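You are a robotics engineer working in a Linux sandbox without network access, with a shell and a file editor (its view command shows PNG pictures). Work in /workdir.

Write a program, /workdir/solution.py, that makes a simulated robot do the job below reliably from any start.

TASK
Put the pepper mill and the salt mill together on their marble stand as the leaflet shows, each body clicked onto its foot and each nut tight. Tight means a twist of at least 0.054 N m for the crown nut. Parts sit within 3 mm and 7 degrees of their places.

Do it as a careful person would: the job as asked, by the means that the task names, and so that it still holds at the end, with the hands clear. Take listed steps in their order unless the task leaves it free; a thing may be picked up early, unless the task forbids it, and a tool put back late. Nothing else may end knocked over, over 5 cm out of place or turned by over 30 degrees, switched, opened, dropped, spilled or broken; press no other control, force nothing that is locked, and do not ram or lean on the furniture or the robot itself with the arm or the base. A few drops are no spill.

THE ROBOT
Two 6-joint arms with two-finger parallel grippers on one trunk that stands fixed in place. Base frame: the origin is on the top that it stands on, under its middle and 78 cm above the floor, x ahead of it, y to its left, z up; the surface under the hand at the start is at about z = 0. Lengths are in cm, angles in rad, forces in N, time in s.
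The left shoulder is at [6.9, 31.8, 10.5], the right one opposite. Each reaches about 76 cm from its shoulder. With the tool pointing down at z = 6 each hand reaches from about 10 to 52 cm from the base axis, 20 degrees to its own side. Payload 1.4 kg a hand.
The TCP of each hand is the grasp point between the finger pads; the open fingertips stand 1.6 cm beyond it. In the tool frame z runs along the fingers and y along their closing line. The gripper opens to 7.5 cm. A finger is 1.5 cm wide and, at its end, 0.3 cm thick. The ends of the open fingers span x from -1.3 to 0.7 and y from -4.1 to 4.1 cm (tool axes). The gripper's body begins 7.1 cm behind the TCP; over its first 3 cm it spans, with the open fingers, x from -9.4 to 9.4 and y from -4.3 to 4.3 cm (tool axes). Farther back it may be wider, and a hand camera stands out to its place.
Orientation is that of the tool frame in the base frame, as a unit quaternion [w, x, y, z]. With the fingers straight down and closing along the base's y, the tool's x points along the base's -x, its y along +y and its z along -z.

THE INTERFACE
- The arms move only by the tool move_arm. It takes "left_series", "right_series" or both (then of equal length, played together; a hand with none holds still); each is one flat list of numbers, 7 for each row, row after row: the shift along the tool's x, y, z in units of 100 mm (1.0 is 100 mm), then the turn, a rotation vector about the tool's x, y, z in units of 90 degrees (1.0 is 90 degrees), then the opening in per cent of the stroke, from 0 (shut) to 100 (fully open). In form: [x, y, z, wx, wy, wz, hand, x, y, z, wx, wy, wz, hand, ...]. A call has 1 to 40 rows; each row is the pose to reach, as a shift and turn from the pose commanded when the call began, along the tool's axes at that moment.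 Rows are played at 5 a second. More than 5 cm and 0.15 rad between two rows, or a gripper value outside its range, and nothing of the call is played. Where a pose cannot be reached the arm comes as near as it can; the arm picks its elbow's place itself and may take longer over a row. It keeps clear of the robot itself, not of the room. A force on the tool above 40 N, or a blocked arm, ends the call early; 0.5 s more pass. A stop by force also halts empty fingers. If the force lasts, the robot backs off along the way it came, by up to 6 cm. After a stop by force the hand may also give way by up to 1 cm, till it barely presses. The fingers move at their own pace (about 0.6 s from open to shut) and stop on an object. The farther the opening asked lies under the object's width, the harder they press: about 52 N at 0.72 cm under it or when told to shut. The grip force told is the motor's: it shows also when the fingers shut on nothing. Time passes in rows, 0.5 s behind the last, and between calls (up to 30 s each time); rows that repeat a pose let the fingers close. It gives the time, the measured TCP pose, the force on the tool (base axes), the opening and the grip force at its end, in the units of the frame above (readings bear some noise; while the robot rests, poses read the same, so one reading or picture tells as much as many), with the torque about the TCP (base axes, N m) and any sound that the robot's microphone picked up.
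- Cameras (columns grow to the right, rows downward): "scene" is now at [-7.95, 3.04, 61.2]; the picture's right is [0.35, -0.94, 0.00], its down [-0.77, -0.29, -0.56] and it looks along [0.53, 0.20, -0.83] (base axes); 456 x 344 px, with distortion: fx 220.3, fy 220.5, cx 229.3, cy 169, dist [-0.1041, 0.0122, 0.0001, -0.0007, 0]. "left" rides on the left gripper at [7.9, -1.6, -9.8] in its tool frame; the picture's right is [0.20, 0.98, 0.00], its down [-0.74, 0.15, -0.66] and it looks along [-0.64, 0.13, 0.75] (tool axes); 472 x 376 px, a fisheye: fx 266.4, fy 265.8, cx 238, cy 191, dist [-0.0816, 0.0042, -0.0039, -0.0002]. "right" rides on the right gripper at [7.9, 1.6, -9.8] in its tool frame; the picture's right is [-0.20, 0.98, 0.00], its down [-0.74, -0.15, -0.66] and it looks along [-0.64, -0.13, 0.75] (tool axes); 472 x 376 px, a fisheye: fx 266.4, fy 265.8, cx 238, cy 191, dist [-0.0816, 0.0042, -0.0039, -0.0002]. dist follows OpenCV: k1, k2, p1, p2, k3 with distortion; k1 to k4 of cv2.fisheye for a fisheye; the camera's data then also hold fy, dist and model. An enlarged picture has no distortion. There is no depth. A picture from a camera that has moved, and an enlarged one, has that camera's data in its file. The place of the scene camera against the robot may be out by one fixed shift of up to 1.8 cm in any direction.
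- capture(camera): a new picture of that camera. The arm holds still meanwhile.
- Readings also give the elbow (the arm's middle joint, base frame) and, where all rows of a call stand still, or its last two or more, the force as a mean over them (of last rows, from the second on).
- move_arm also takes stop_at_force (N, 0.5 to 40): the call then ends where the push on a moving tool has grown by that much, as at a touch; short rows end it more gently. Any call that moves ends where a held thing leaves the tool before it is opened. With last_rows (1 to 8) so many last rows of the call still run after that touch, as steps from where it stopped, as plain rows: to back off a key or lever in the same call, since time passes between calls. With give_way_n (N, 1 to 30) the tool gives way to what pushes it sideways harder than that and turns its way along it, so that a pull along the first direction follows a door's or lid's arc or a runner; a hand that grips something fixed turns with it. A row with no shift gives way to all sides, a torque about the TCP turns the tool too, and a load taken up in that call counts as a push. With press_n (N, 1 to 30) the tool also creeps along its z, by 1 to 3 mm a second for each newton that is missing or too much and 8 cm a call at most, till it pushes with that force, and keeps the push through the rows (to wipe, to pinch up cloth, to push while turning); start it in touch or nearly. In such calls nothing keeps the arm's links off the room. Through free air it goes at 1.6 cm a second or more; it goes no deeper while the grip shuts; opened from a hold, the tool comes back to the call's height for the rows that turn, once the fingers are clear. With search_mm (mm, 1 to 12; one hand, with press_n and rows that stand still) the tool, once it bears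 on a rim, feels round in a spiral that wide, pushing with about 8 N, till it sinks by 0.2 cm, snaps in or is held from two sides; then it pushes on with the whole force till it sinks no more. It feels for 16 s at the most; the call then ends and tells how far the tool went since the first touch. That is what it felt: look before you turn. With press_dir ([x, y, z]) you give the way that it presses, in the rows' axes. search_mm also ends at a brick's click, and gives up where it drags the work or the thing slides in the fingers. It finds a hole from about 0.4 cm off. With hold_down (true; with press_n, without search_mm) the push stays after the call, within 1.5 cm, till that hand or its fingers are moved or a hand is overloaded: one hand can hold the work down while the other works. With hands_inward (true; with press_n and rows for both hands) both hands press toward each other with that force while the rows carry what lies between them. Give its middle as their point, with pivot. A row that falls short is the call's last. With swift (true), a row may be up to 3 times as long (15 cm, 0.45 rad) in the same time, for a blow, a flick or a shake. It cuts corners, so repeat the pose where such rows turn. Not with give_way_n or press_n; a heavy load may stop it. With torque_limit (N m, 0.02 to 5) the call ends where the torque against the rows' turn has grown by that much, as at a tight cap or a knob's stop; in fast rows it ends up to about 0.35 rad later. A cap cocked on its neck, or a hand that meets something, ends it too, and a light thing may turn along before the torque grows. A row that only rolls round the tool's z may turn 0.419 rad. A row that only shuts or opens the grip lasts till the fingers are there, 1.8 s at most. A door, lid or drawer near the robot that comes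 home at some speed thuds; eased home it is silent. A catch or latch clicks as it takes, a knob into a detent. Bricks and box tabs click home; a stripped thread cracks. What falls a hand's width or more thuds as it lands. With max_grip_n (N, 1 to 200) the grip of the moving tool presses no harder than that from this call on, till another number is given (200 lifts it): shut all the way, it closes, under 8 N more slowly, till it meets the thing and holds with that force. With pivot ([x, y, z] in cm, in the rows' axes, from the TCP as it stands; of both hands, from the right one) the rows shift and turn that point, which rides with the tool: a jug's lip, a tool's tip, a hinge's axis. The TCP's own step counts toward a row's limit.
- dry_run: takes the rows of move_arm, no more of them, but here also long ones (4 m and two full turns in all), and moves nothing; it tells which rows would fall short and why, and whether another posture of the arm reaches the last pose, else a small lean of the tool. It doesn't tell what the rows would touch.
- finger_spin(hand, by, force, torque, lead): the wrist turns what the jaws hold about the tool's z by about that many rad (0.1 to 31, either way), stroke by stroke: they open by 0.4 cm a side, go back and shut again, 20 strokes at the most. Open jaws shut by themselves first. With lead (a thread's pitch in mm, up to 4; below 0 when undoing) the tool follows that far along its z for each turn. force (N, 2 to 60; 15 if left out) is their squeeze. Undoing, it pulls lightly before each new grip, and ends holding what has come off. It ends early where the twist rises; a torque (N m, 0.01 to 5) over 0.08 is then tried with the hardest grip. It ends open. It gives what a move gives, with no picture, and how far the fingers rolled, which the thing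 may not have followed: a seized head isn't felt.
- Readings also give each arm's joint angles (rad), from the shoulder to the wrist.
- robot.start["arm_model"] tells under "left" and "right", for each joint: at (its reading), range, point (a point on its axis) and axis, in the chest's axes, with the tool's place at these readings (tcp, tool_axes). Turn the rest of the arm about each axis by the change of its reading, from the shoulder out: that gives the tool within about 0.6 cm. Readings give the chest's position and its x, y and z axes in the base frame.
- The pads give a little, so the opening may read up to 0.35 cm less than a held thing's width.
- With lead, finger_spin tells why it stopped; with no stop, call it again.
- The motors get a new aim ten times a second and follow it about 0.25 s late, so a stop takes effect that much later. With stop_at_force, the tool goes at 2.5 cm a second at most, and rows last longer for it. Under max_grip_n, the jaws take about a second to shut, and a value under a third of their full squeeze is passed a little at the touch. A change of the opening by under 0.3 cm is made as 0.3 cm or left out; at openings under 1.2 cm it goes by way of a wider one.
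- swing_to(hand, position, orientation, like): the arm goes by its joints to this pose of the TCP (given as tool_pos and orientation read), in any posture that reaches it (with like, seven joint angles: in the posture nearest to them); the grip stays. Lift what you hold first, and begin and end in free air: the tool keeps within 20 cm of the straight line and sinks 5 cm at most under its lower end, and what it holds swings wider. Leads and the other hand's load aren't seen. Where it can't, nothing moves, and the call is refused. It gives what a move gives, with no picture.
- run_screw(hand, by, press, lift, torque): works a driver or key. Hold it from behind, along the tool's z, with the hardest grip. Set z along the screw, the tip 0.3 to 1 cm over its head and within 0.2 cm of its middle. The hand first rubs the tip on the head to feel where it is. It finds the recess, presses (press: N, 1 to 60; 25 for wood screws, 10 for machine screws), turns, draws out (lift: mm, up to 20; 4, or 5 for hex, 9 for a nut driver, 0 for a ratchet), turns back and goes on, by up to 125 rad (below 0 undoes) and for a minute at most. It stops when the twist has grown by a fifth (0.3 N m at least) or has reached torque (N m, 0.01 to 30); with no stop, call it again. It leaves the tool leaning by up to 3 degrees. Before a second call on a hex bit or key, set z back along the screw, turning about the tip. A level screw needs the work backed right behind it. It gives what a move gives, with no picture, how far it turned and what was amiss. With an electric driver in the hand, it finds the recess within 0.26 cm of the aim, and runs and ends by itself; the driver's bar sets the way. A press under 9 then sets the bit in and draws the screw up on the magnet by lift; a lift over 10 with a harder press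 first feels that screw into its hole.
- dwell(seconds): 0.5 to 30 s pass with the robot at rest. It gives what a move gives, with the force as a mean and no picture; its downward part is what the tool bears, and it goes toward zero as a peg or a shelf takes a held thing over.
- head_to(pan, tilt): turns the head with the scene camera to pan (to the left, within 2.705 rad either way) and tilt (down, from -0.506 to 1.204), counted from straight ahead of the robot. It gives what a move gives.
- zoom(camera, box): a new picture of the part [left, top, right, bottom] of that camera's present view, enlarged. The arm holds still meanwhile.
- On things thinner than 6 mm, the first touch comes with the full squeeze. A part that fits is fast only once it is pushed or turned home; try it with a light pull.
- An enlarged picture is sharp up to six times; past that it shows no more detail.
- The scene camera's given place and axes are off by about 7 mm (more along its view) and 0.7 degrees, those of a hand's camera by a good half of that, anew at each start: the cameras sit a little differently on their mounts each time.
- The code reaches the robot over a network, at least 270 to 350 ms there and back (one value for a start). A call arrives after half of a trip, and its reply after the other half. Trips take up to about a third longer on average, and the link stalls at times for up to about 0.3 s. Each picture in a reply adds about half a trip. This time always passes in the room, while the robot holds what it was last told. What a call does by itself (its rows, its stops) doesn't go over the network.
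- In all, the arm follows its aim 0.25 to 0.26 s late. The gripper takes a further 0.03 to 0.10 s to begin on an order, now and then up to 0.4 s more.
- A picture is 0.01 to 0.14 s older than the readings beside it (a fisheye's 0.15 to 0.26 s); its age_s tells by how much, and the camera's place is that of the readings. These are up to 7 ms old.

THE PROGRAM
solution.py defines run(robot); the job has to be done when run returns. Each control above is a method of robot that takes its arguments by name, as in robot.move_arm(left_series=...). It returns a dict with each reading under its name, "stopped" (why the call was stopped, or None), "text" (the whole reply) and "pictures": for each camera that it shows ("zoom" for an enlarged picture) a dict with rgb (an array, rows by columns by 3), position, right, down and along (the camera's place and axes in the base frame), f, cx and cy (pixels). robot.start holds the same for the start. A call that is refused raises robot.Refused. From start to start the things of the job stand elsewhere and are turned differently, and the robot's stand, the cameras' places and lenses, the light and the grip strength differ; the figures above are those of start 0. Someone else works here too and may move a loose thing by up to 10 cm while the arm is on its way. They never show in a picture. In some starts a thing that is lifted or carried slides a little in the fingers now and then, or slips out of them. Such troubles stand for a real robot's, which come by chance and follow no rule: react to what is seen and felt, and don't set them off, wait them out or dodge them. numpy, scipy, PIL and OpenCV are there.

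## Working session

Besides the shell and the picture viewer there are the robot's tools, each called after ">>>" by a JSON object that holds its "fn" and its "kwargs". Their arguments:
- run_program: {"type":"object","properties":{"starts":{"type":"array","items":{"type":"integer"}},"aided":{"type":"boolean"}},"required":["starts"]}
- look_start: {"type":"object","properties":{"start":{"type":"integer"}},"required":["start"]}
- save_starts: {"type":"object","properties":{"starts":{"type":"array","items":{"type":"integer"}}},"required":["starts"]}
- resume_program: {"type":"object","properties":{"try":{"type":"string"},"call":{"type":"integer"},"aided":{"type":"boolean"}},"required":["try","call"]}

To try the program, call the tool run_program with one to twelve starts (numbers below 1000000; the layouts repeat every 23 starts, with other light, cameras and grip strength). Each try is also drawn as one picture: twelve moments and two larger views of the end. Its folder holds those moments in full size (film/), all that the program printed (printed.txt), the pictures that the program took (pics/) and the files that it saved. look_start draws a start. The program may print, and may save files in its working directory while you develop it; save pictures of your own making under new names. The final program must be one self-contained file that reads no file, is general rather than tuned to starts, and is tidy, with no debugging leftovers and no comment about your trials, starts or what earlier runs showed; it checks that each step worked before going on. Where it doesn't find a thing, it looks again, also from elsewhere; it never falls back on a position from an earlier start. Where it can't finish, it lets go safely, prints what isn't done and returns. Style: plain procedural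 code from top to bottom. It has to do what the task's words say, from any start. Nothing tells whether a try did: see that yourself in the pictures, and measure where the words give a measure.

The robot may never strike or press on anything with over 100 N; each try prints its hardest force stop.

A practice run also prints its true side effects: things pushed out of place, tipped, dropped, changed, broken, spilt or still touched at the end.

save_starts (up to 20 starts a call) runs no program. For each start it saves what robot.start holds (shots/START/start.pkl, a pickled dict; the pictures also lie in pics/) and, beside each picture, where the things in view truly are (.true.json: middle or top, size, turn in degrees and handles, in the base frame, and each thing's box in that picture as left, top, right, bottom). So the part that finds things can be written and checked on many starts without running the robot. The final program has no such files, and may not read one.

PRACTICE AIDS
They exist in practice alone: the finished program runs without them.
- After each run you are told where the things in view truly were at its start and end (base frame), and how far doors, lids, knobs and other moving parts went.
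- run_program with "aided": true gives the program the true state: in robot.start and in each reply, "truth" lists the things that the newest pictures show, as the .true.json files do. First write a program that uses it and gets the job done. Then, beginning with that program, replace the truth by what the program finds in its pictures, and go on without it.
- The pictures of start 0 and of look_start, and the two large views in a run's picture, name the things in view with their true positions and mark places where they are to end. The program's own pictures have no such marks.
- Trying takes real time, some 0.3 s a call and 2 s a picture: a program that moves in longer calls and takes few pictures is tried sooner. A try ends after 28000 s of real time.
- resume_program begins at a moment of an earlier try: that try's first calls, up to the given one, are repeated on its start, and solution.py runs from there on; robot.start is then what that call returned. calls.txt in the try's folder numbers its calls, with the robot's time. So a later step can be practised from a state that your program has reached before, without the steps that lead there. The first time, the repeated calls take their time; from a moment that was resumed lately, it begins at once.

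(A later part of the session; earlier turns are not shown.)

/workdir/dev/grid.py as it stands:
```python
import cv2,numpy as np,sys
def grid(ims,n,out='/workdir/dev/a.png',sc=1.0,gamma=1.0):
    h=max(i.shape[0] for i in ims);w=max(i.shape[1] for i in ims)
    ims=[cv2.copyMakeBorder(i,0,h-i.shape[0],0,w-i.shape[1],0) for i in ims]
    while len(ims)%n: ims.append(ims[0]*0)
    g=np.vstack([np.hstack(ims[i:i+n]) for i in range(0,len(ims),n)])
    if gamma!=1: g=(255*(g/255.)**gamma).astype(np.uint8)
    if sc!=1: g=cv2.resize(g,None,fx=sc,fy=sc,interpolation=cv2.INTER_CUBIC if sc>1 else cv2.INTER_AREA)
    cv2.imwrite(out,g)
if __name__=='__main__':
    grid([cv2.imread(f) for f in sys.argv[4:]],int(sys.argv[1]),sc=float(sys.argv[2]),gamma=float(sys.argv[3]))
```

```bash
cd /workdir && for s in 3 8 11 13; do echo "=========== $s"; grep -n -A400 "install pepper nut" runs/022_start$s/trace.txt | cut -c1-190 | head -75; done
```

```text
=========== 3
204:[423 934s] #### install pepper nut
205-[425 945s] sight nut d [-0.14 -0.32  0.28] z 0.28 s 0.84 off [ 0.14 -0.32 -2.14] | E[-0.03 -0.34  0.28] y-90 t0 L-2.0
206-[427 948s] sight nut d [-0.16 -0.07  0.13] z 0.41 s 0.89 off [-0.08  0.09  0.22] | E[-0.2  -0.4   0.41] y-90 t0 L-2.0
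207-[428 950s] dip -0.22 -0.14
208-[430 954s] == picked the pepper nut 1.6 heading 30
209-[430 954s] fit heading -20
210-[433 960s] watch nut d [0.32 0.05 0.03] L 14.95 off [ 0.33 -0.15] lean [ 0.9 -0.4] tip [0.05 0.02] s 0.97 0.58 [0.9, 0.7] | E[ 0.04  0.03 -0.05] y-140 t1 L15.0
211-[436 971s] trim [0.08 0.02] -> [-0.07 -0.  ] 2
212-[438 971s] watch nut d [-0.02 -0.11  0.03] L 13.7 off [-0.03 -0.12] lean [ 1.3 -0.8] tip [0.04 0.02] s 0.94 0.5 [0.9, 0.7] | E[-0.02  0.07 -0.01] y-140 t1 L13.7
213-[439 976s] trim [-0.06  0.11] -> [ 0.04 -0.02] 1
214-[441 976s] watch nut d [0.02 0.01 0.01] L 13.67 off [-0.09  0.03] lean [ 1.3 -1.3] tip [0.08 0.04] s 0.94 0.53 [0.9, 0.7] | E[0.02 0.11 0.07] y-140 t1 L13.6
215-[442 981s] dip 1.07 0.8
216-[444 981s] watch nut d [ 0.01 -0.01 -0.02] L 12.84 off [0.13 0.04] lean [ 2.2 -0.8] tip [0.09 0.04] s 0.94 0.56 [0.9, 0.4] | E[-0.04  0.03  0.04] y-140 t1 L12.8
217-[446 994s] stroke 0 0.283 1.6 24.3 [0.03, -0.01, 0.04] [-3.5, -2.0, 0.4]
218-[447 1003s] stroke 1 0.543 1.6 24.3 [0.03, -0.03, 0.08] [-3.1, -1.4, -0.2]
219-[448 1012s] stroke 2 0.263 1.6 24.5 [0.05, 0.02, 0.05] [-3.2, -1.2, -0.9]
220-[449 1021s] stroke 3 0.583 1.6 23.7 [0.01, -0.01, 0.04] [-3.1, -0.8, -0.7]
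221-[450 1030s] stroke 4 0.563 1.6 23.7 [0.03, -0.04, 0.05] [-2.3, -2.0, 0.5]
222-[452 1030s] watch nut d [-0.24 -0.02 -0.12] L 12.72 off [-0.12  0.03] lean [ 1.8 -0.9] tip [-0.01 -0.01] s 0.96 0.64 [0.9, 0.1] | E[0.01 0.02 0.02] y25 t1 L12.7
223-[453 1041s] stroke 5 0.559 1.6 24.0 [0.01, -0.02, 0.09] [-2.0, -1.7, -1.0]
224-[454 1050s] stroke 6 0.579 1.6 24.5 [0.04, -0.03, 0.05] [-3.0, -2.2, -1.0]
225-[455 1059s] stroke 7 0.559 1.58 25.5 [0.04, -0.04, 0.03] [-2.4, -2.2, 0.4]
226-[456 1068s] stroke 8 0.379 1.6 25.3 [0.03, -0.04, 0.06] [-3.1, -2.5, 0.5]
227-[457 1077s] stroke 9 0.579 1.6 24.4 [0.02, -0.04, 0.04] [-3.0, -2.8, -0.2]
228-[459 1077s] watch nut d [-0.05  0.14 -0.13] L 12.6 off [-0.17  0.16] lean [ 1.4 -0.4] tip [0. 0.] s 0.92 0.67 [1.0, 0.0] | E[-0.05 -0.04  0.09] y-150 t1 L12.5
229-[460 1088s] stroke 10 0.605 1.6 25.5 [-0.01, -0.05, 0.04] [-3.2, -2.2, 0.4]
230-[461 1097s] stroke 11 0.585 1.6 23.8 [0.0, -0.02, 0.04] [-3.4, -1.5, 0.2]
231-[462 1106s] stroke 12 0.585 1.6 24.1 [0.04, -0.07, 0.03] [-3.4, -2.1, -0.2]
232-[463 1115s] stroke 13 0.285 1.6 25.0 [0.03, -0.03, 0.06] [-3.2, -3.9, 0.8]
233-[464 1124s] stroke 14 0.584 1.58 24.6 [0.01, -0.02, 0.04] [-2.7, -2.7, -0.3]
234-[466 1124s] watch nut d [ 0.01 -0.01 -0.14] L 12.46 off [-0.16  0.15] lean [ 1.5 -0.7] tip [0. 0.] s 0.9 0.61 [0.9, 0.0] | E[-0.04 -0.05  0.06] y35 t1 L12.4
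235-[467 1135s] stroke 15 0.564 1.6 24.3 [0.04, -0.05, 0.06] [-3.7, -2.8, -0.7]
236-[468 1144s] stroke 16 0.545 1.6 23.8 [0.01, -0.07, 0.03] [-2.6, -2.0, -0.2]
237-[469 1152s] stroke 17 0.543 1.6 24.1 [-0.03, -0.02, 0.08] [-2.4, -2.5, -0.9]
238-[470 1162s] stroke 18 0.544 1.6 24.8 [-0.01, -0.01, 0.05] [-3.5, -1.9, 0.3]
239-[471 1171s] stroke 19 0.633 1.58 24.4 [-0.01, -0.01, 0.12] [-2.1, -2.5, 0.3]
240-[473 1171s] watch nut d [ 0.02 -0.01 -0.16] L 12.3 off [-0.15  0.14] lean [ 1.5 -0.9] tip [0. 0.] s 0.9 0.51 [0.9, 0.0] | E[-0.02  0.03  0.1 ] y-141 t1 L12.2
241-[474 1182s] STOPPED move_arm stopped in row 32 (left hand): the held thing left the tool; the commanded pose is now the measured one
242-[474 1182s]    TEXT stopped in row 32 (left hand): the held thing left the tool; the commanded pose is now the measured one
243-[475 1184s] PRINT the arm was stopped: stopped in row 32 (left hand): the held thing left the tool; the commanded pose is now the measured one; trying again
244-[492 1207s] survey 14 pnut[-16.1  17.4] snut[  9.6 -16.4]
245-[494 1221s] sight nut d [-0.5   0.12  0.29] z 0.29 s 0.78 off [-0.34  0.25 -1.87] | E[-0.09 -0.19  0.29] y-90 t0 L-2.0
246-[496 1224s] sight nut d [-0.2   0.25  0.19] z 0.48 s 0.91 off [0.08 0.29 0.41] | E[-0.29  0.07  0.48] y-90 t0 L-2.0
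247-[498 1226s] sight nut d [0.02 0.01 0.02] z 0.5 s 0.93 off [ 0.09 -0.15  0.09] | E[-0.27  0.08  0.5 ] y-90 t0 L-2.0
248-[500 1234s] trim [ 0.07 -0.17] -> [-0.11 -0.06] 2
249-[502 1238s] == picked the pepper nut 1.6 heading -3
250-[502 1238s] fit heading -20
251-[505 1244s] watch nut d [ 0.29 -0.04 -0.05] L 14.98 off [0.34 0.02] lean [ 1.  -0.8] tip [-0.1  -0.02] s 0.93 0.56 [0.9, 0.4] | E[-0.04  0.    0.08] y-107 t1 L14.9
252-[508 1254s] trim [-0.09 -0.05] -> [-0.07  0.07] 2
253-[510 1254s] watch nut d [ 0.03 -0.07  0.01] L 13.82 off [-0.17 -0.2 ] lean [ 1.1 -0.2] tip [-0.02  0.05] s 0.9 0.54 [1.0, 0.6] | E[-0.06  0.    0.02] y-107 t1 L13.8
254-[512 1263s] trim [-0.01  0.21] -> [-0.14 -0.  ] 2
255-[514 1263s] watch nut d [ 0.04  0.15 -0.03] L 13.79 off [0.   0.16] lean [ 0.5 -1.8] tip [0.05 0.12] s 0.93 0.61 [1.0, 0.6] | E[ 0.01  0.04 -0.01] y-107 t1 L13.8
256-[516 1274s] trim [-0.11 -0.07] -> [-0.06 -0.03] 2
257-[518 1274s] watch nut d [-0.06 -0.11  0.02] L 13.84 off [-0.12  0.01] lean [ 1.6 -1.8] tip [0.01 0.04] s 0.91 0.53 [0.9, 0.6] | E[ 0.   -0.01  0.04] y-107 t1 L13.8
258-[519 1279s] dip 1.24 0.08
259-[521 1279s] watch nut d [ 0.05 -0.12 -0.02] L 13.74 off [ 0.15 -0.01] lean [ 1.2 -2. ] tip [0.13 0.04] s 0.86 0.45 [1.0, 0.7] | E[-0.04 -0.04 -0.06] y-107 t1 L13.8
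260-[522 1283s] dip 1.34 -0.01
261-[524 1283s] watch nut d [-0.28 -0.03 -0.02] L 13.73 off [0.29 0.06] lean [ 1.7 -2.2] tip [-0.09  0.04] s 0.81 0.43 [0.9, 0.6] | E[-0.29 -0.08 -0.07] y-107 t1 L13.8
262-[525 1292s] twirl 0.03
263-[527 1292s] watch nut d [0.08 0.12 0.07] L 13.79 off [0.12 0.05] lean [ 1.1 -0.4] tip [ 0.14 -0.05] s 0.9 0.54 [0.9, 0.6] | E[-0.17 -0.06 -0.01] y-107 t1 L13.8
264-[530 1295s] watch nut d [ 0.05 -0.05 -0.05] L 13.79 off [0.07 0.06] lean [ 0.9 -0.1] tip [ 0.16 -0.01] s 0.9 0.5 [0.9, 0.6] | E[-0.12 -0.04 -0.01] y-107 t1 L13.8
265-[531 1301s] trim [-0.06 -0.11] -> [-0.   -0.05] 1
266-[533 1301s] watch nut d [-0.04 -0.02  0.04] L 13.83 off [-0.04 -0.02] lean [1.5 0.1] tip [ 0.15 -0.  ] s 0.91 0.48 [0.9, 0.6] | E[-0.11 -0.02  0.03] y-107 t2 L13.8
267-[534 1305s] dip 1.23 0.07
268-[536 1305s] watch nut d [-0.11  0.06 -0.01] L 13.75 off [0.17 0.01] lean [ 2.5 -0.1] tip [-0.04 -0.  ] s 0.87 0.46 [0.9, 0.6] | E[-0.3  -0.09 -0.05] y-107 t1 L13.8
269-[537 1310s] dip 1.35 -0.02
270-[539 1310s] watch nut d [ 0.03 -0.08 -0.22] L 13.56 off [ 0.8  -0.04] lean [2.4 0.3] tip [0.06 0.06] s 0.92 0.54 [0.9, 0.5] | E[-0.26 -0.05 -0.24] y-106 t4 L13.8
271-[542 1313s] watch nut d [0.32 0.09 0.28] L 13.97 off [1.06 0.12] lean [ 1.6 -0.2] tip [-0.04 -0.05] s 1.0 0.67 [0.9, 0.5] | E[-0.02 -0.    0.07] y-106 t2 L13.9
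272-[545 1323s] trim [-0.27 -0.26] -> [-0.29 -0.03] 2
273-[547 1323s] watch nut d [-0.2   0.1  -0.07] L 13.83 off [-0.27  0.09] lean [ 2.6 -0.2] tip [-0.01  0.02] s 0.92 0.43 [0.9, 0.6] | E[-0.03 -0.01  0.03] y-107 t2 L13.8
274-[548 1328s] dip 1.23 0.04
275-[550 1328s] watch nut d [-0.14 -0.14 -0.07] L 13.72 off [0.15 0.06] lean [2.3 0. ] tip [0.09 0.05] s 0.88 0.43 [0.9, 0.7] | E[-0.22 -0.04 -0.08] y-107 t1 L13.8
276-[551 1332s] dip 1.32 -0.03
277-[553 1332s] watch nut d [-0.09 -0.16 -0.24] L 13.51 off [ 0.77 -0.06] lean [0.5 0.2] tip [-0.04 -0.02] s 0.86 0.48 [0.9, 0.4] | E[-0.32 -0.27 -0.39] y-107 t2 L13.8
278-[556 1336s] watch nut d [0.19 0.35 0.34] L 14.35 off [1.06 0.14] lean [ 0.2 -0.2] tip [0.1  0.05] s 0.99 0.75 [0.9, 0.5] | E[-0.04  0.02  0.05] y-106 t1 L14.3
=========== 8
188:[376 789s] #### install pepper nut
189-[378 799s] sight nut d [-0.04 -0.32  0.27] z 0.27 s 0.78 off [ 0.07 -0.14 -2.09] | E[-0.09 -0.23  0.27] y-90 t0 L-2.0
190-[380 802s] sight nut d [-0.09  0.05  0.13] z 0.4 s 0.88 off [-0.1   0.23  0.22] | E[-0.18 -0.18  0.4 ] y-90 t0 L-2.0
191-[382 810s] trim [-0.14  0.18] -> [0.04 0.04] 2
192-[383 811s] dip -0.22 -0.18
193-[385 816s] == picked the pepper nut 1.59 heading -8
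194-[385 816s] fit heading -29
195-[388 822s] watch nut d [ 0.3   0.13 -0.05] L 14.93 off [0.5  0.22] lean [ 0.4 -0.4] tip [ 0.11 -0.01] s 0.9 0.54 [1.0, 0.8] | E[0.01 0.11 0.03] y-110 t1 L14.9
196-[390 828s] trim [-0.15  0.01] -> [ 0.03 -0.02] 1
197-[392 828s] watch nut d [0.02 0.01 0.02] L 13.65 off [-0.02  0.03] lean [ 2.7 -1.3] tip [ 0.11 -0.02] s 0.82 0.41 [1.0, 0.9] | E[0.02 0.12 0.05] y-110 t1 L13.6
198-[394 837s] trim [-0.18  0.07] -> [ 0.07 -0.01] 1
199-[396 837s] watch nut d [-0.02 -0.1  -0.03] L 13.71 off [-0.14 -0.09] lean [ 0.9 -0.7] tip [ 0.11 -0.02] s 0.89 0.48 [1.0, 0.9] | E[-0.02  0.1   0.01] y-110 t1 L13.7
200-[397 843s] trim [0.1  0.09] -> [ 0.05 -0.01] 1
201-[399 843s] watch nut d [0.02 0.03 0.  ] L 13.73 off [-0.07  0.04] lean [ 1.2 -1.4] tip [ 0.11 -0.02] s 0.91 0.47 [1.0, 0.9] | E[0.05 0.12 0.03] y-110 t1 L13.7
202-[400 847s] dip 1.13 0.93
203-[402 847s] watch nut d [-0.03  0.03  0.1 ] L 12.88 off [ 0.15 -0.  ] lean [ 2.  -1.4] tip [0.02 0.04] s 0.87 0.39 [0.9, 0.4] | E[-0.02  0.08  0.08] y-110 t1 L12.8
204-[404 861s] stroke 0 0.552 1.59 20.8 [0.07, -0.02, 0.06] [-4.1, -1.4, 0.1]
205-[405 871s] stroke 1 0.514 1.59 21.1 [0.06, -0.08, 0.04] [-2.8, -0.6, 0.0]
206-[406 880s] stroke 2 0.513 1.59 20.7 [0.05, -0.05, 0.05] [-3.8, -0.3, 0.6]
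207-[407 890s] stroke 3 0.512 1.59 20.8 [0.04, -0.04, 0.07] [-3.1, -0.3, -0.3]
208-[408 899s] stroke 4 0.532 1.59 21.0 [0.04, -0.02, 0.07] [-2.9, -0.6, -0.6]
209-[410 899s] watch nut d [-0.16 -0.07 -0.19] L 12.68 off [-0.01 -0.07] lean [ 1.1 -0.2] tip [-0.01 -0.01] s 0.91 0.47 [0.9, 0.1] | E[ 0.01  0.03 -0.02] y7 t1 L12.7
210-[411 910s] stroke 5 0.547 1.59 21.1 [0.03, -0.02, 0.05] [-2.7, -1.1, 0.8]
211-[412 920s] stroke 6 0.377 1.59 21.2 [0.01, -0.03, 0.04] [-4.5, -1.6, 0.4]
212-[413 929s] stroke 7 0.526 1.62 21.1 [-0.02, -0.03, 0.06] [-2.6, -0.9, -0.8]
213-[414 938s] stroke 8 0.526 1.59 21.0 [0.01, -0.02, 0.01] [-3.5, -1.5, 0.1]
214-[415 948s] stroke 9 0.549 1.59 21.3 [0.03, -0.05, 0.05] [-4.5, -0.8, 0.4]
215-[417 948s] watch nut d [-0.04  0.25 -0.12] L 12.57 off [-0.05  0.18] lean [ 0.9 -0.3] tip [0. 0.] s 0.93 0.6 [1.0, 0.0] | E[-0.04  0.08  0.07] y159 t1 L12.5
216-[418 959s] stroke 10 0.567 1.59 21.3 [0.0, -0.08, 0.05] [-2.6, -1.3, 0.6]
217-[419 968s] stroke 11 0.536 1.59 20.9 [0.02, -0.03, 0.05] [-3.3, -0.7, -0.3]
218-[420 978s] stroke 12 0.584 1.59 20.9 [0.01, -0.02, 0.03] [-3.5, -1.2, 0.4]
219-[421 987s] stroke 13 0.536 1.59 21.4 [0.02, -0.05, 0.07] [-4.1, -0.2, 0.2]
220-[422 996s] stroke 14 0.544 1.59 21.0 [0.02, -0.05, 0.02] [-2.9, -0.8, -0.3]
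221-[424 996s] watch nut d [ 0.03 -0.07 -0.16] L 12.41 off [-0.02  0.11] lean [ 0.8 -0.4] tip [0. 0.] s 0.91 0.56 [1.0, 0.0] | E[-0.11  0.    0.11] y-49 t0 L12.4
222-[425 1007s] stroke 15 0.569 1.59 21.3 [-0.01, -0.05, 0.06] [-3.2, -1.7, 1.1]
223-[426 1017s] stroke 16 0.55 1.59 21.2 [0.02, -0.07, 0.09] [-4.0, -0.9, 0.5]
224-[427 1026s] stroke 17 0.519 1.59 26.6 [0.0, -0.01, 0.0] [-2.7, -1.7, -0.2]
225-[428 1035s] stroke 18 0.639 1.62 21.9 [0.02, -0.02, 0.16] [-3.9, -1.3, -0.5]
226-[429 1045s] stroke 19 0.659 1.62 23.1 [0.04, -0.03, 0.14] [-2.8, -0.7, 0.0]
227-[431 1045s] watch nut d [-0.04  0.14 -0.1 ] L 12.31 off [-0.05  0.25] lean [ 0.8 -0.5] tip [0. 0.] s 0.93 0.5 [0.9, 0.0] | E[-0.04  0.05  0.11] y-120 t1 L12.2
228-[432 1056s] stroke 20 0.609 1.62 23.0 [0.06, -0.02, 0.13] [-3.3, -0.8, 0.8]
229-[436 1059s] watch nut d [-0.01  0.13  0.07] L 12.27 off [-0.01  0.13] lean [ 1.3 -1.3] tip [0. 0.] s 0.86 0.54 [1.0, 0.0] | E[0.01 0.02 0.07] y-117 t0 L12.2
230-[436 1059s] #### install salt nut
231-[438 1069s] sight nut d [-0.1  -0.35  0.32] z 0.32 s 0.88 off [ 0.04 -0.3  -2.29] | E[-0.22 -0.25  0.32] y-90 t0 L-2.0
232-[440 1072s] sight nut d [ 0.11  0.04 -0.  ] z 0.32 s 0.74 off [ 0.01  0.24 -0.18] | E[-0.11 -0.21  0.32] y-90 t0 L-2.0
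233-[442 1080s] trim [0.07 0.27] -> [0.03 0.12] 2
234-[443 1081s] dip 0.24 0.35
235-[445 1086s] == picked the salt nut 1.62 heading 1
236-[445 1086s] fit heading -45
237-[448 1092s] watch nut d [ 0.18 -0.11  0.11] L 15.48 off [ 0.55 -0.2 ] lean [-0.3 -0.5] tip [-0.02  0.03] s 0.99 0.47 [0.9, 0.8] | E[ 0.04 -0.   -0.02] y-136 t2 L15.5
238-[451 1102s] trim [-0.24  0.07] -> [-0.25  0.14] 2
239-[453 1102s] watch nut d [ 0.02 -0.03 -0.03] L 14.76 off [-0.19  0.04] lean [ 0.8 -1.5] tip [-0.    0.04] s 0.77 0.2 [0.9, 0.8] | E[ 0.03  0.02 -0.04] y-137 t1 L14.8
240-[455 1110s] trim [-0.1   0.09] -> [-0.04  0.09] 1
241-[457 1110s] watch nut d [-0.01 -0.03 -0.01] L 14.12 off [-0.21  0.02] lean [ 0.8 -0.3] tip [-0.01  0.04] s 0.85 0.24 [0.9, 0.7] | E[-0.    0.02  0.02] y-137 t0 L14.1
242-[458 1117s] dip 1.52 1.05
243-[460 1117s] watch nut d [-0.05  0.09  0.13] L 13.19 off [ 0.3  -0.16] lean [ 3.1 -1.6] tip [ 0.02 -0.  ] s 0.87 0.34 [0.9, 0.8] | E[-0.06  0.02  0.09] y-137 t2 L13.1
244-[461 1120s] dip 0.79 0.03
245-[463 1120s] watch nut d [ 0.06 -0.03 -0.06] L 13.11 off [ 0.59 -0.32] lean [ 2.7 -1.4] tip [ 0.15 -0.05] s 0.92 0.29 [0.9, 0.8] | E[ 0.03 -0.03  0.01] y-137 t2 L13.1
246-[466 1124s] watch nut d [-0.03 -0.11  0.05] L 13.95 off [ 0.69 -0.42] lean [ 0.4 -0.1] tip [0.05 0.01] s 0.76 0.27 [0.9, 0.8] | E[-0.   -0.02  0.05] y-136 t0 L13.9
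247-[469 1135s] trim [-0.35  0.33] -> [-0.25  0.15] 2
248-[471 1135s] watch nut d [ 0.01  0.1  -0.08] L 14.73 off [-0.13  0.14] lean [ 1.4 -1.5] tip [0.05 0.02] s 0.8 0.24 [0.9, 0.8] | E[-0.01  0.02  0.03] y-137 t1 L14.7
249-[474 1146s] trim [-0.22  0.17] -> [-0.34  0.2 ] 2
250-[476 1146s] watch nut d [-0.01  0.04  0.02] L 14.81 off [-0.05  0.04] lean [ 1.2 -1.4] tip [0.05 0.02] s 0.68 0.2 [0.9, 0.8] | E[-0.03  0.02  0.01] y-137 t0 L14.8
251-[479 1158s] trim [-0.21  0.16] -> [-0.26  0.11] 2
252-[481 1158s] watch nut d [ 0.01 -0.05 -0.03] L 14.7 off [-0.1   0.03] lean [ 0.2 -0.2] tip [0.05 0.02] s 0.69 0.23 [0.9, 0.8] | E[ 0.    0.02 -0.  ] y-137 t1 L14.7
253-[483 1167s] trim [-0.32  0.1 ] -> [-0.05  0.07] 1
254-[485 1167s] watch nut d [ 0.01 -0.07 -0.02] L 14.67 off [-0.29  0.05] lean [ 0.9 -0.2] tip [ 0.01 -0.  ] s 0.65 0.24 [0.9, 0.9] | E[ 0.02  0.04 -0.03] y-137 t0 L14.7
255-[488 1178s] trim [-0.32  0.  ] -> [-0.15  0.11] 2
256-[490 1178s] watch nut d [-0.03  0.09  0.05] L 15.05 off [-0.38  0.18] lean [ 1.9 -1.7] tip [0.05 0.03] s 0.68 0.19 [0.9, 0.8] | E[-0.05  0.06  0.05] y-137 t0 L15.0
257-[491 1186s] dip 2.45 1.93
258-[493 1186s] watch nut d [-0.07  0.08  0.08] L 13.19 off [ 0.41 -0.14] lean [ 5.1 -2.8] tip [ 0.08 -0.03] s 0.87 0.33 [0.9, 0.9] | E[-0.01  0.02  0.08] y-136 t3 L13.1
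259-[494 1189s] dip 0.79 0.03
260-[496 1189s] watch nut d [ 0.   -0.    0.01] L 13.17 off [ 0.79 -0.29] lean [ 4.3 -1.8] tip [0.01 0.13] s 0.78 0.29 [0.9, 0.5] | E[-0.04  0.09  0.07] y-136 t3 L13.1
261-[499 1194s] watch nut d [ 0.2  -0.3  -0.21] L 13.82 off [ 1.08 -0.54] lean [-0.5  1.1] tip [0.06 0.  ] s 0.7 0.29 [0.9, 0.7] | E[-0.02 -0.01 -0.08] y-137 t1 L13.9
262-[502 1206s] trim [-0.34  0.23] -> [-0.21  0.  ] 2
=========== 11
188:[400 843s] #### install pepper nut
189-[402 852s] sight nut d [-0.05 -0.23  0.27] z 0.27 s 0.78 off [ 0.24 -0.29 -2.09] | E[-0.03 -0.31  0.27] y-90 t0 L-2.0
190-[404 854s] sight nut d [-0.15  0.02  0.08] z 0.34 s 0.85 off [-0.02  0.09  0.32] | E[-0.18 -0.28  0.34] y-90 t0 L-2.0
191-[405 856s] dip -0.32 -0.29
192-[407 860s] == picked the pepper nut 1.59 heading 11
193-[407 860s] fit heading -20
194-[410 866s] watch nut d [0.19 0.07 0.02] L 14.85 off [0.21 0.07] lean [ 0.5 -0.6] tip [-0.02 -0.01] s 0.96 0.58 [0.9, 0.8] | E[0.01 0.06 0.05] y-120 t1 L14.8
195-[412 873s] trim [ 0.02 -0.09] -> [-0.06 -0.07] 1
196-[414 873s] watch nut d [ 0.06 -0.13 -0.05] L 13.85 off [-0.14 -0.13] lean [ 0.4 -0.6] tip [0.08 0.03] s 0.97 0.56 [1.0, 0.8] | E[0.07 0.06 0.05] y-121 t1 L13.8
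197-[415 877s] dip 1.25 1.04
198-[417 877s] watch nut d [-0.01  0.03  0.04] L 12.84 off [0.18 0.  ] lean [ 2.1 -0.1] tip [0.   0.02] s 0.92 0.49 [1.0, 0.5] | E[0.01 0.1  0.04] y-121 t1 L12.8
199-[419 890s] stroke 0 0.424 1.59 25.3 [0.04, -0.04, 0.05] [-1.5, -1.6, -0.4]
200-[420 900s] stroke 1 0.443 1.59 24.0 [0.06, -0.05, 0.03] [-1.3, -1.7, 0.4]
201-[421 909s] stroke 2 0.412 1.59 23.8 [0.08, -0.03, 0.05] [-1.9, -1.8, 0.8]
202-[422 918s] stroke 3 0.442 1.59 24.0 [0.06, 0.0, 0.07] [-1.8, -1.2, -0.8]
203-[423 927s] stroke 4 0.395 1.59 23.7 [0.02, -0.04, 0.06] [-1.7, -1.2, 0.7]
204-[425 927s] watch nut d [-0.22  0.13 -0.11] L 12.73 off [-0.04  0.14] lean [ 2.  -0.4] tip [0.04 0.05] s 0.92 0.67 [1.0, 0.1] | E[-0.01  0.03  0.03] y5 t1 L12.7
205-[426 938s] stroke 5 0.455 1.59 24.9 [0.02, -0.03, 0.08] [-1.8, -2.1, -0.6]
206-[427 947s] stroke 6 0.426 1.59 24.8 [0.01, -0.03, 0.02] [-1.1, -1.7, 0.8]
207-[428 956s] stroke 7 0.455 1.59 24.2 [0.08, -0.01, 0.04] [-2.1, -2.1, -0.2]
208-[429 965s] stroke 8 0.424 1.59 24.7 [0.03, -0.04, 0.03] [-1.9, -2.4, -0.3]
209-[430 974s] stroke 9 0.453 1.59 24.1 [0.03, -0.04, 0.04] [-2.5, -2.4, -0.2]
210-[432 974s] watch nut d [-0.1   0.07 -0.14] L 12.6 off [-0.13  0.21] lean [ 2.4 -0.8] tip [-0. -0.] s 0.92 0.66 [1.0, 0.0] | E[ 0.   -0.    0.09] y156 t1 L12.5
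211-[433 985s] stroke 10 0.429 1.62 24.7 [0.0, -0.03, 0.04] [-1.1, -1.9, -1.5]
212-[434 995s] stroke 11 0.456 1.59 23.7 [0.0, -0.03, 0.05] [-1.7, -2.4, 1.4]
213-[435 1004s] stroke 12 0.447 1.59 25.3 [-0.01, -0.08, 0.03] [-1.1, -2.5, 0.4]
214-[436 1013s] stroke 13 0.216 1.59 24.9 [-0.03, -0.03, 0.08] [-1.4, -3.0, 0.0]
215-[437 1022s] stroke 14 0.458 1.59 23.3 [0.03, -0.07, 0.04] [-1.7, -0.6, 0.3]
216-[439 1022s] watch nut d [ 0.02 -0.02 -0.16] L 12.43 off [-0.11  0.19] lean [ 2.4 -0.8] tip [0. 0.] s 0.93 0.63 [1.0, 0.0] | E[ 0.02 -0.02  0.03] y-55 t1 L12.4
217-[440 1033s] stroke 15 0.444 1.59 23.8 [0.01, -0.08, 0.07] [-1.3, -2.2, -1.1]
218-[441 1043s] stroke 16 0.325 1.59 25.2 [-0.02, -0.06, 0.02] [-2.1, -2.2, 0.1]
219-[442 1052s] stroke 17 0.445 1.59 25.0 [0.07, -0.03, 0.07] [-2.1, -2.3, -0.4]
220-[443 1061s] stroke 18 0.585 1.59 25.1 [0.03, 0.03, 0.15] [-1.5, -1.5, 0.2]
221-[444 1071s] STOPPED move_arm stopped in row 34 (left hand): the held thing left the tool; the commanded pose is now the measured one
222-[444 1071s]    TEXT stopped in row 34 (left hand): the held thing left the tool; the commanded pose is now the measured one
223-[445 1072s] PRINT the arm was stopped: stopped in row 34 (left hand): the held thing left the tool; the commanded pose is now the measured one; trying again
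224-[462 1094s] survey 14 pnut[-16.3  23.5] snut[  9.6 -17. ]
225-[464 1106s] sight nut d [ 0.16 -0.44  0.22] z 0.22 s 0.86 off [ 0.43 -0.24 -2.03] | E[ 0.08 -0.42  0.22] y-90 t0 L-2.0
226-[466 1108s] sight nut d [-0.05  0.05  0.1 ] z 0.32 s 0.85 off [-0.01  0.19  0.26] | E[ 0.03 -0.37  0.32] y-90 t0 L-2.0
227-[467 1111s] dip -0.26 -0.16
228-[469 1115s] == picked the pepper nut 1.59 heading 53
229-[469 1115s] fit heading -20
230-[472 1121s] watch nut d [0.15 0.14 0.01] L 14.96 off [0.12 0.15] lean [ 0.4 -0.5] tip [-0. -0.] s 0.95 0.57 [1.0, 0.4] | E[0.03 0.04 0.06] y-162 t1 L14.9
231-[474 1128s] trim [-0.29 -0.16] -> [-0.02 -0.02] 1
232-[476 1128s] watch nut d [ 0.05 -0.16 -0.06] L 13.86 off [-0.18 -0.21] lean [1.2 0.3] tip [0.01 0.02] s 0.95 0.56 [1.0, 0.5] | E[ 0.03 -0.01  0.06] y-162 t0 L13.9
233-[478 1136s] trim [-0.04  0.17] -> [-0.04 -0.05] 2
234-[480 1136s] watch nut d [-0.03 -0.01  0.02] L 13.85 off [-0.2  0. ] lean [ 1.7 -0.6] tip [0.04 0.04] s 0.96 0.53 [1.0, 0.6] | E[ 0.03 -0.01  0.05] y-162 t1 L13.9
235-[481 1141s] dip 1.25 0.13
236-[483 1141s] watch nut d [-0.33 -0.2  -0.05] L 13.67 off [ 0.29 -0.06] lean [ 0.9 -0.1] tip [0.09 0.03] s 0.78 0.43 [0.9, 0.6] | E[-0.3  -0.16 -0.13] y-162 t0 L13.8
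237-[484 1146s] dip 1.27 -0.02
238-[486 1146s] watch nut d [-0.17 -0.12 -0.29] L 13.41 off [ 0.96 -0.03] lean [-0.8  0.1] tip [ 0.18 -0.04] s 0.8 0.42 [1.0, 0.5] | E[-0.55 -0.33 -0.49] y-162 t0 L13.9
239-[489 1151s] watch nut d [0.32 0.32 0.43] L 14.49 off [1.36 0.35] lean [ 0.4 -0.2] tip [-0.03 -0.02] s 0.96 0.63 [1.0, 0.6] | E[-0.03 -0.05  0.09] y-162 t1 L14.4
240-[492 1161s] trim [-0.29 -0.18] -> [-0.21 -0.01] 2
241-[494 1161s] watch nut d [ 0.16  0.06 -0.08] L 13.81 off [ 0.11 -0.02] lean [0.5 0. ] tip [0.11 0.09] s 0.97 0.58 [1.0, 0.5] | E[ 0.01 -0.02  0.01] y-162 t1 L13.8
242-[496 1169s] trim [-0.2   0.06] -> [-0.12 -0.05] 2
243-[498 1169s] watch nut d [ 0.02 -0.01  0.01] L 13.82 off [0.05 0.07] lean [ 1.6 -0.8] tip [0.02 0.03] s 0.94 0.5 [1.0, 0.5] | E[-0.03  0.06  0.02] y-162 t1 L13.8
244-[500 1178s] trim [-0.23 -0.09] -> [-0.17  0.  ] 2
245-[502 1178s] watch nut d [-0.04  0.06  0.01] L 13.82 off [-0.05  0.04] lean [ 2.4 -0.9] tip [0.08 0.08] s 0.94 0.52 [1.0, 0.6] | E[-0.01  0.02  0.02] y-163 t1 L13.8
246-[503 1182s] dip 1.22 0.11
247-[505 1182s] watch nut d [-0.24 -0.15  0.02] L 13.73 off [0.35 0.03] lean [ 4.  -1.2] tip [-0.16  0.02] s 0.77 0.44 [1.0, 0.6] | E[-0.2  -0.08 -0.07] y-162 t4 L13.7
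248-[508 1186s] watch nut d [ 0.19 -0.03 -0.02] L 14.07 off [0.43 0.13] lean [ 1.3 -0.2] tip [0.08 0.02] s 0.93 0.49 [1.0, 0.6] | E[-0.15 -0.07  0.07] y-161 t0 L14.1
249-[510 1193s] trim [-0.26 -0.22] -> [0.05 0.03] 1
250-[512 1193s] watch nut d [-0.07  0.07 -0.04] L 13.91 off [-0.43  0.03] lean [1.4 0. ] tip [0.09 0.02] s 0.87 0.47 [1.0, 0.8] | E[-0.11 -0.07  0.01] y-162 t1 L13.9
251-[514 1201s] trim [ 0.13 -0.03] -> [-0.   -0.04] 2
252-[516 1201s] watch nut d [-0.02  0.07  0.03] L 13.97 off [-0.32  0.1 ] lean [ 1.4 -0. ] tip [0.08 0.03] s 0.95 0.56 [1.0, 0.6] | E[-0.1  -0.1   0.07] y-161 t1 L14.0
253-[517 1205s] dip 1.37 0.25
254-[519 1205s] watch nut d [-0.23 -0.1  -0.01] L 13.7 off [0.2  0.11] lean [1.3 0.4] tip [-0.02  0.01] s 0.89 0.42 [0.9, 0.7] | E[-0.29 -0.08 -0.1 ] y-162 t1 L13.8
255-[520 1209s] dip 1.3 -0.02
256-[522 1209s] watch nut d [-0.51  0.01 -0.03] L 13.7 off [0.53 0.09] lean [0.2 1.2] tip [-0.15  0.19] s 0.84 0.41 [0.9, 0.4] | E[-0.97 -0.09 -0.2 ] y-162 t2 L13.9
257-[525 1214s] watch nut d [0.19 0.2  0.36] L 14.32 off [0.63 0.1 ] lean [0.  0.4] tip [ 0.04 -0.02] s 0.91 0.71 [1.0, 0.5] | E[-0.67  0.    0.32] y-161 t1 L14.0
258-[528 1223s] trim [-0.41 -0.1 ] -> [-0.11 -0.09] 2
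259-[530 1223s] watch nut d [ 0.15 -0.07  0.05] L 14.15 off [ 0.15 -0.13] lean [-0.2  0.2] tip [0.12 0.06] s 0.9 0.48 [0.9, 0.4] | E[-0.56  0.08  0.35] y-161 t1 L13.8
260-[532 1232s] trim [-0.19  0.06] -> [-0.09 -0.01] 2
261-[534 1232s] watch nut d [ 0.09  0.02 -0.04] L 14.09 off [ 0.13 -0.04] lean [ 0.5 -0.1] tip [ 0.04 -0.02] s 0.87 0.46 [0.9, 0.6] | E[-0.46  0.15  0.29] y-162 t0 L13.8
262-[536 1240s] trim [-0.24 -0.1 ] -> [-0.22 -0.03] 2
=========== 13
199:[439 990s] #### install pepper nut
200-[441 1000s] sight nut d [-0.2  -0.32  0.33] z 0.33 s 0.83 off [-0.   -0.24 -2.15] | E[ 0.15 -0.25  0.33] y-90 t0 L-2.0
201-[443 1002s] sight nut d [-0.1   0.    0.04] z 0.37 s 0.81 off [0.11 0.03 0.08] | E[ 0.04 -0.25  0.37] y-90 t0 L-2.0
202-[445 1008s] == picked the pepper nut 1.59 heading 23
203-[445 1008s] fit heading -29
204-[448 1013s] watch nut d [0.03 0.01 0.  ] L 14.98 off [-0.2   0.16] lean [ 0.2 -0.4] tip [ 0.04 -0.15] s 0.84 0.52 [1.0, 0.6] | E[-0.1  -0.05 -0.02] y-142 t1 L15.0
205-[450 1022s] trim [-0.09 -0.1 ] -> [0.03 0.  ] 1
206-[452 1022s] watch nut d [0.07 0.04 0.01] L 13.82 off [-0.09 -0.12] lean [1.3 0.3] tip [-0.03 -0.04] s 0.87 0.51 [1.0, 0.6] | E[-0.07 -0.02  0.02] y-141 t1 L13.9
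207-[453 1027s] trim [-0.11  0.07] -> [ 0.06 -0.02] 1
208-[455 1027s] watch nut d [-0.05 -0.03 -0.02] L 13.88 off [-0.34 -0.07] lean [ 2.  -0.4] tip [ 0.01 -0.07] s 0.86 0.49 [1.0, 0.6] | E[-0.11 -0.07 -0.02] y-141 t1 L13.9
209-[457 1036s] trim [ 0.16 -0.02] -> [ 0.08 -0.04] 2
210-[459 1036s] watch nut d [-0.   -0.04  0.02] L 13.92 off [-0.28 -0.08] lean [ 1.8 -0.4] tip [ 0.04 -0.14] s 0.85 0.47 [1.0, 0.6] | E[-0.15 -0.08  0.02] y-141 t1 L14.0
211-[460 1042s] dip 1.32 1.11
212-[462 1042s] watch nut d [-0.05 -0.11  0.02] L 12.82 off [ 0.02 -0.05] lean [2.  0.3] tip [ 0.01 -0.08] s 0.86 0.56 [1.0, 0.4] | E[-0.15 -0.05  0.02] y-141 t1 L12.8
213-[464 1057s] stroke 0 0.438 1.59 21.5 [0.04, -0.02, 0.06] [-3.8, -1.6, -0.5]
214-[465 1066s] stroke 1 0.268 1.59 21.5 [0.02, -0.05, 0.04] [-2.6, -1.0, -0.3]
215-[466 1075s] stroke 2 0.438 1.59 21.4 [0.04, 0.02, 0.05] [-3.3, -0.5, 1.3]
216-[467 1084s] stroke 3 0.438 1.59 21.1 [0.05, -0.03, 0.05] [-3.1, -1.4, 0.0]
217-[468 1093s] stroke 4 0.438 1.59 21.3 [-0.01, -0.02, 0.03] [-3.0, -1.7, -0.4]
218-[470 1093s] watch nut d [-0.02  0.18 -0.07] L 12.75 off [-0.    0.13] lean [2.4 0. ] tip [ 0.02 -0.01] s 0.9 0.56 [0.9, 0.1] | E[0.03 0.03 0.05] y58 t0 L12.7
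219-[471 1104s] stroke 5 0.434 1.59 21.5 [0.07, -0.07, 0.04] [-2.7, -1.2, -0.3]
220-[472 1113s] stroke 6 0.454 1.59 22.2 [0.05, -0.04, 0.09] [-3.7, -1.4, 0.3]
221-[473 1122s] stroke 7 0.425 1.59 21.4 [0.02, -0.1, 0.02] [-2.7, -1.6, 0.8]
222-[474 1131s] stroke 8 0.433 1.59 21.0 [0.04, -0.02, 0.02] [-2.8, -1.6, 0.7]
223-[475 1140s] stroke 9 0.404 1.59 21.4 [0.04, -0.07, 0.05] [-3.1, -0.3, -0.3]
224-[477 1140s] watch nut d [-0.12  0.06 -0.12] L 12.63 off [-0.12  0.19] lean [ 2.5 -0.2] tip [0. 0.] s 0.91 0.59 [1.0, 0.0] | E[ 0.01 -0.02  0.13] y-89 t1 L12.6
225-[478 1151s] stroke 10 0.44 1.59 21.7 [0.05, -0.04, 0.08] [-3.7, -1.3, -0.7]
226-[479 1160s] stroke 11 0.439 1.59 21.0 [0.06, -0.06, 0.08] [-2.8, -1.3, -0.6]
227-[480 1169s] stroke 12 0.24 1.59 21.7 [0.04, -0.08, 0.02] [-4.1, -2.7, -0.7]
228-[481 1178s] stroke 13 0.469 1.59 21.5 [0.04, -0.04, 0.03] [-2.8, -1.6, 0.1]
229-[482 1187s] stroke 14 0.469 1.59 21.4 [0.07, -0.03, 0.06] [-4.0, -0.8, 0.3]
230-[484 1187s] watch nut d [ 0.1   0.01 -0.13] L 12.5 off [-0.02  0.2 ] lean [ 3.1 -0.4] tip [0. 0.] s 0.91 0.6 [1.0, 0.0] | E[ 0.12 -0.01  0.1 ] y125 t1 L12.4
231-[485 1199s] stroke 15 0.395 1.59 21.2 [0.05, -0.07, 0.06] [-3.3, -1.5, 0.3]
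232-[486 1208s] stroke 16 0.415 1.59 21.5 [0.06, -0.03, 0.02] [-2.3, -1.3, 0.4]
233-[487 1217s] stroke 17 0.414 1.59 21.1 [0.02, -0.05, 0.07] [-3.0, -1.6, 0.4]
234-[488 1226s] stroke 18 0.434 1.59 21.6 [0.08, -0.03, 0.04] [-3.5, -2.1, 0.5]
235-[489 1235s] stroke 19 0.205 1.59 21.9 [0.05, -0.07, 0.05] [-4.6, -1.5, 0.8]
236-[491 1235s] watch nut d [-0.03 -0.11 -0.19] L 12.32 off [-0.05  0.09] lean [1.6 0.1] tip [0. 0.] s 0.91 0.51 [1.0, 0.0] | E[-0.03 -0.11  0.02] y-20 t1 L12.3
237-[492 1246s] stroke 20 0.444 1.59 21.2 [0.03, -0.09, 0.03] [-3.7, -1.1, -0.1]
238-[493 1255s] stroke 21 0.534 1.59 21.7 [0.07, 0.0, 0.12] [-3.5, -1.7, -0.3]
239-[494 1264s] stroke 22 0.545 1.59 21.8 [0.04, -0.05, 0.12] [-3.3, -1.8, -0.1]
240-[495 1273s] stroke 23 0.534 1.59 21.7 [0.05, -0.03, 0.16] [-3.6, -1.3, 0.7]
241-[499 1276s] watch nut d [-0.14  0.15  0.25] L 12.45 off [-0.14  0.15] lean [ 1.  -0.1] tip [0. 0.] s 0.74 0.39 [1.0, 0.0] | E[-0.03 -0.05  0.25] y-147 t1 L12.2
242-[499 1276s] PRINT the pepper nut does not sit in its place; taking it again
243-[503 1283s] watch nut d [-0.11 -0.06 -0.13] L 12.32 off [-0.25  0.08] lean [0.5 0.2] tip [0. 0.] s 0.85 0.49 [1.0, 0.0] | E[-0.14 -0.11  0.12] y-147 t1 L12.2
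244-[504 1290s] trim [ 0.05 -0.29] -> [-0.01 -0.04] 1
245-[505 1292s] PRINT the pepper nut does not come to its place; trying again
246-[507 1297s] STOPPED move_arm stopped in row 7 (left hand): the held thing left the tool; the commanded pose is now the measured one
247-[507 1297s]    TEXT heard: thud
248-[507 1297s]    TEXT stopped in row 7 (left hand): the held thing left the tool; the commanded pose is now the measured one
249-[508 1298s] PRINT the arm was stopped: stopped in row 7 (left hand): the held thing left the tool; the commanded pose is now the measured one; trying again
250-[525 1321s] survey 14 pnut[-16.   17.9] snut[  9.3 -12.2]
251-[527 1335s] sight nut d [ 0.04 -0.01  0.09] z 0.09 s 0.65 off [ 0.29  0.19 -2.18] | E[ 0.19 -0.14  0.09] y-90 t0 L-2.0
252-[529 1338s] sight nut d [-0.19  0.01  0.24] z 0.33 s 0.89 off [0.08 0.13 0.34] | E[ 0.01 -0.13  0.33] y-90 t0 L-2.0
253-[530 1340s] dip -0.34 -0.42
254-[532 1344s] == picked the pepper nut 1.59 heading 1
255-[532 1344s] fit heading -29
256-[535 1350s] watch nut d [-0.12  0.61 -0.87] L 14.07 off [-0.19  0.76] lean [-0.6  0.6] tip [-0.03 -0.02] s 0.66 0.41 [0.9, 0.2] | E[-0.3   0.57 -0.93] y-120 t1 L15.0
257-[537 1358s] trim [-0.24 -0.14] -> [-0.02 -0.07] 1
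258-[539 1358s] watch nut d [-0.04  0.42  0.02] L 14.07 off [-0.33  0.45] lean [1.1 0.3] tip [0.   0.06] s 0.77 0.38 [0.9, 0.1] | E[-0.32  1.05 -0.93] y-120 t1 L15.0
259-[541 1369s] trim [ 0.05 -0.4 ] -> [-0.07  0.07] 2
260-[543 1369s] watch nut d [-0.03  0.12  0.09] L 14.27 off [-0.27  0.1 ] lean [0.5 1.9] tip [0.07 0.07] s 0.77 0.4 [0.9, 0.2] | E[-0.36  1.22 -0.83] y-121 t1 L15.1
261-[544 1375s] dip 1.67 1.46
262-[546 1375s] watch nut d [-0.09 -0.33  0.19] L 12.99 off [ 0.14 -0.18] lean [2.3 2.9] tip [ 0.01 -0.06] s 0.73 0.31 [0.9, 0.2] | E[-0.43  0.86 -0.61] y-120 t2 L13.6
263-[547 1380s] dip 0.59 0.56
264-[549 1380s] watch nut d [-0.05 -0.13 -0.07] L 12.36 off [ 0.22 -0.33] lean [4.5 1.9] tip [-0.03 -0.04] s 0.66 0.36 [0.9, 0.0] | E[-0.52  0.7  -0.74] y-120 t3 L13.1
265-[551 1396s]    TEXT heard: thud
266-[551 1396s] PRINT the pepper nut is not between the fingers; trying again
267-[568 1420s] survey 14 pnut[  9.5 -10.5] snut[  9.2 -12.2]
268-[570 1436s] sight nut d [-0.06 -0.84 -0.01] z -0.01 s 0.38 off [ 0.24 -1.06 -2.31] | E[  8.17 -15.81  -2.01] y-149 t0 L0.0
269-[570 1436s] == picked the pepper nut 3.4 heading -90
270-[570 1436s] PRINT the pepper nut is not where it was; trying again
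271-[570 1436s] PRINT Stopped: the pepper nut could not be fitted. Not done: pepper nut, salt nut
272-[571 1444s] real 3853 cpu 324
```

```bash
cd /workdir && cat dev/lib.py; cat dev/see.py; cat dev/ed.py; ls runs/022_start0 | head -40; ls runs/022_start0/film runs/022_start0/pics | head -40
```

```text
import sys,glob,pickle,numpy as np,cv2,copy as pycopy
from types import SimpleNamespace as NS
exec(compile(''.join(open(f).read() for f in sorted(glob.glob('/workdir/src/*.py'))),'src','exec'),globals())
from grid import grid as montage
np.set_printoptions(precision=2,suppress=True,linewidth=200)
def wake(c):
    c=pycopy.copy(c)
    if hasattr(c,'jpg'): c.rgb=cv2.imdecode(c.jpg,1)
    c.image=cv2.GaussianBlur(np.sqrt(c.rgb.astype(np.float32)/255+.02),(0,0),.7);c.fields={};return c
def views(run): return pickle.load(open(glob.glob(f'/workdir/runs/{run}')[0]+'/views.pkl','rb'))
def draw(cam,items,others=(),text='',size=440,around=None,dots=True):
    lo=np.zeros(2);span=cam.size.max()
    if around is not None:
        X,r=around;span=2*r*cam.focal[0]/np.linalg.norm(X-cam.pos);lo=project(cam,X)-span/2
    k=size/span;M=np.array([[k,0,-k*lo[0]],[0,k,-k*lo[1]]])
    im=cv2.warpAffine(np.ascontiguousarray((255*(cam.rgb[:,:,::-1]/255.)**0.75).astype(np.uint8)),M,(size,size),flags=cv2.INTER_CUBIC)
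    for it,col in zip(items,[(0,255,0),(255,0,255),(0,255,255),(255,255,0),(0,0,255)]*9):
        if not dots: break
        for u,v in np.round((project(cam,outline(cam,it,list(items)+list(others))[:,:3])-lo)*k).astype(int):
            if 0<=u<size and 0<=v<size: im[v:v+2,u:u+2]=col
    cv2.putText(im,text,(4,16),0,0.5,(0,0,255),1);return im
"""see.py COLS RADIUS RUN:N,N.. : logged fits -> dev/a.png (radius 0 = whole picture; trailing r = raw)"""
from lib import *
ims=[];rad=float(sys.argv[2])
for a in sys.argv[3:]:
    run,ns=a.split(':');V=views(run)
    for n in ns.split(','):
        v=[v for v in V if v[0]==int(n.rstrip('r'))][-1];items,others=v[2]
        for c in v[1]:
            ims.append(draw(wake(c),items,others,f'{run} {n} {items[0].kind} {items[0].support:.2f}',400,(on_axis(items[0],min(1.5,height(items[0].kind)/2)),rad) if rad else None,not n.endswith('r')))
montage(ims,int(sys.argv[1]))
def sub(f,a,b,n=1):
    s=open(f).read();assert s.count(a)>=1,(f,a);open(f,'w').write(s.replace(a,b) if n==0 else s.replace(a,b,n))
def between(f,a,b,new):
    s=open(f).read();i=s.index(a);j=s.index(b,i) if b else len(s);open(f,'w').write(s[:i]+new+s[j:])
calls.txt
ck_0023_pfoot.pkl
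ck_0070_sfoot.pkl
ck_0096_pshaft.pkl
ck_0125_sshaft.pkl
ck_0149_pring.pkl
ck_0173_sring.pkl
ck_0201_pspring.pkl
ck_0229_sspring.pkl
ck_0253_pbody.pkl
ck_0288_sbody.pkl
ck_0320_phead.pkl
film
film.png
log.pkl
pics
printed.txt
solution.py
trace.txt
views.pkl
runs/022_start0/film:
00_0s.png
01_27s.png
02_56s.png
03_129s.png
04_166s.png
05_215s.png
06_272s.png
07_342s.png
08_433s.png
09_604s.png
10_753s.png
11_895s.png

runs/022_start0/pics:
000_left.json
000_left.png
000_right.json
000_right.png
000_scene.json
000_scene.png
005_zoom.json
005_zoom.png
006_zoom.json
006_zoom.png
007_zoom.json
007_zoom.png
012_zoom.json
012_zoom.png
014_zoom.json
014_zoom.png
017_zoom.json
017_zoom.png
019_zoom.json
019_zoom.png
022_zoom.json
022_zoom.png
024_zoom.json
024_zoom.png
027_zoom.json
```

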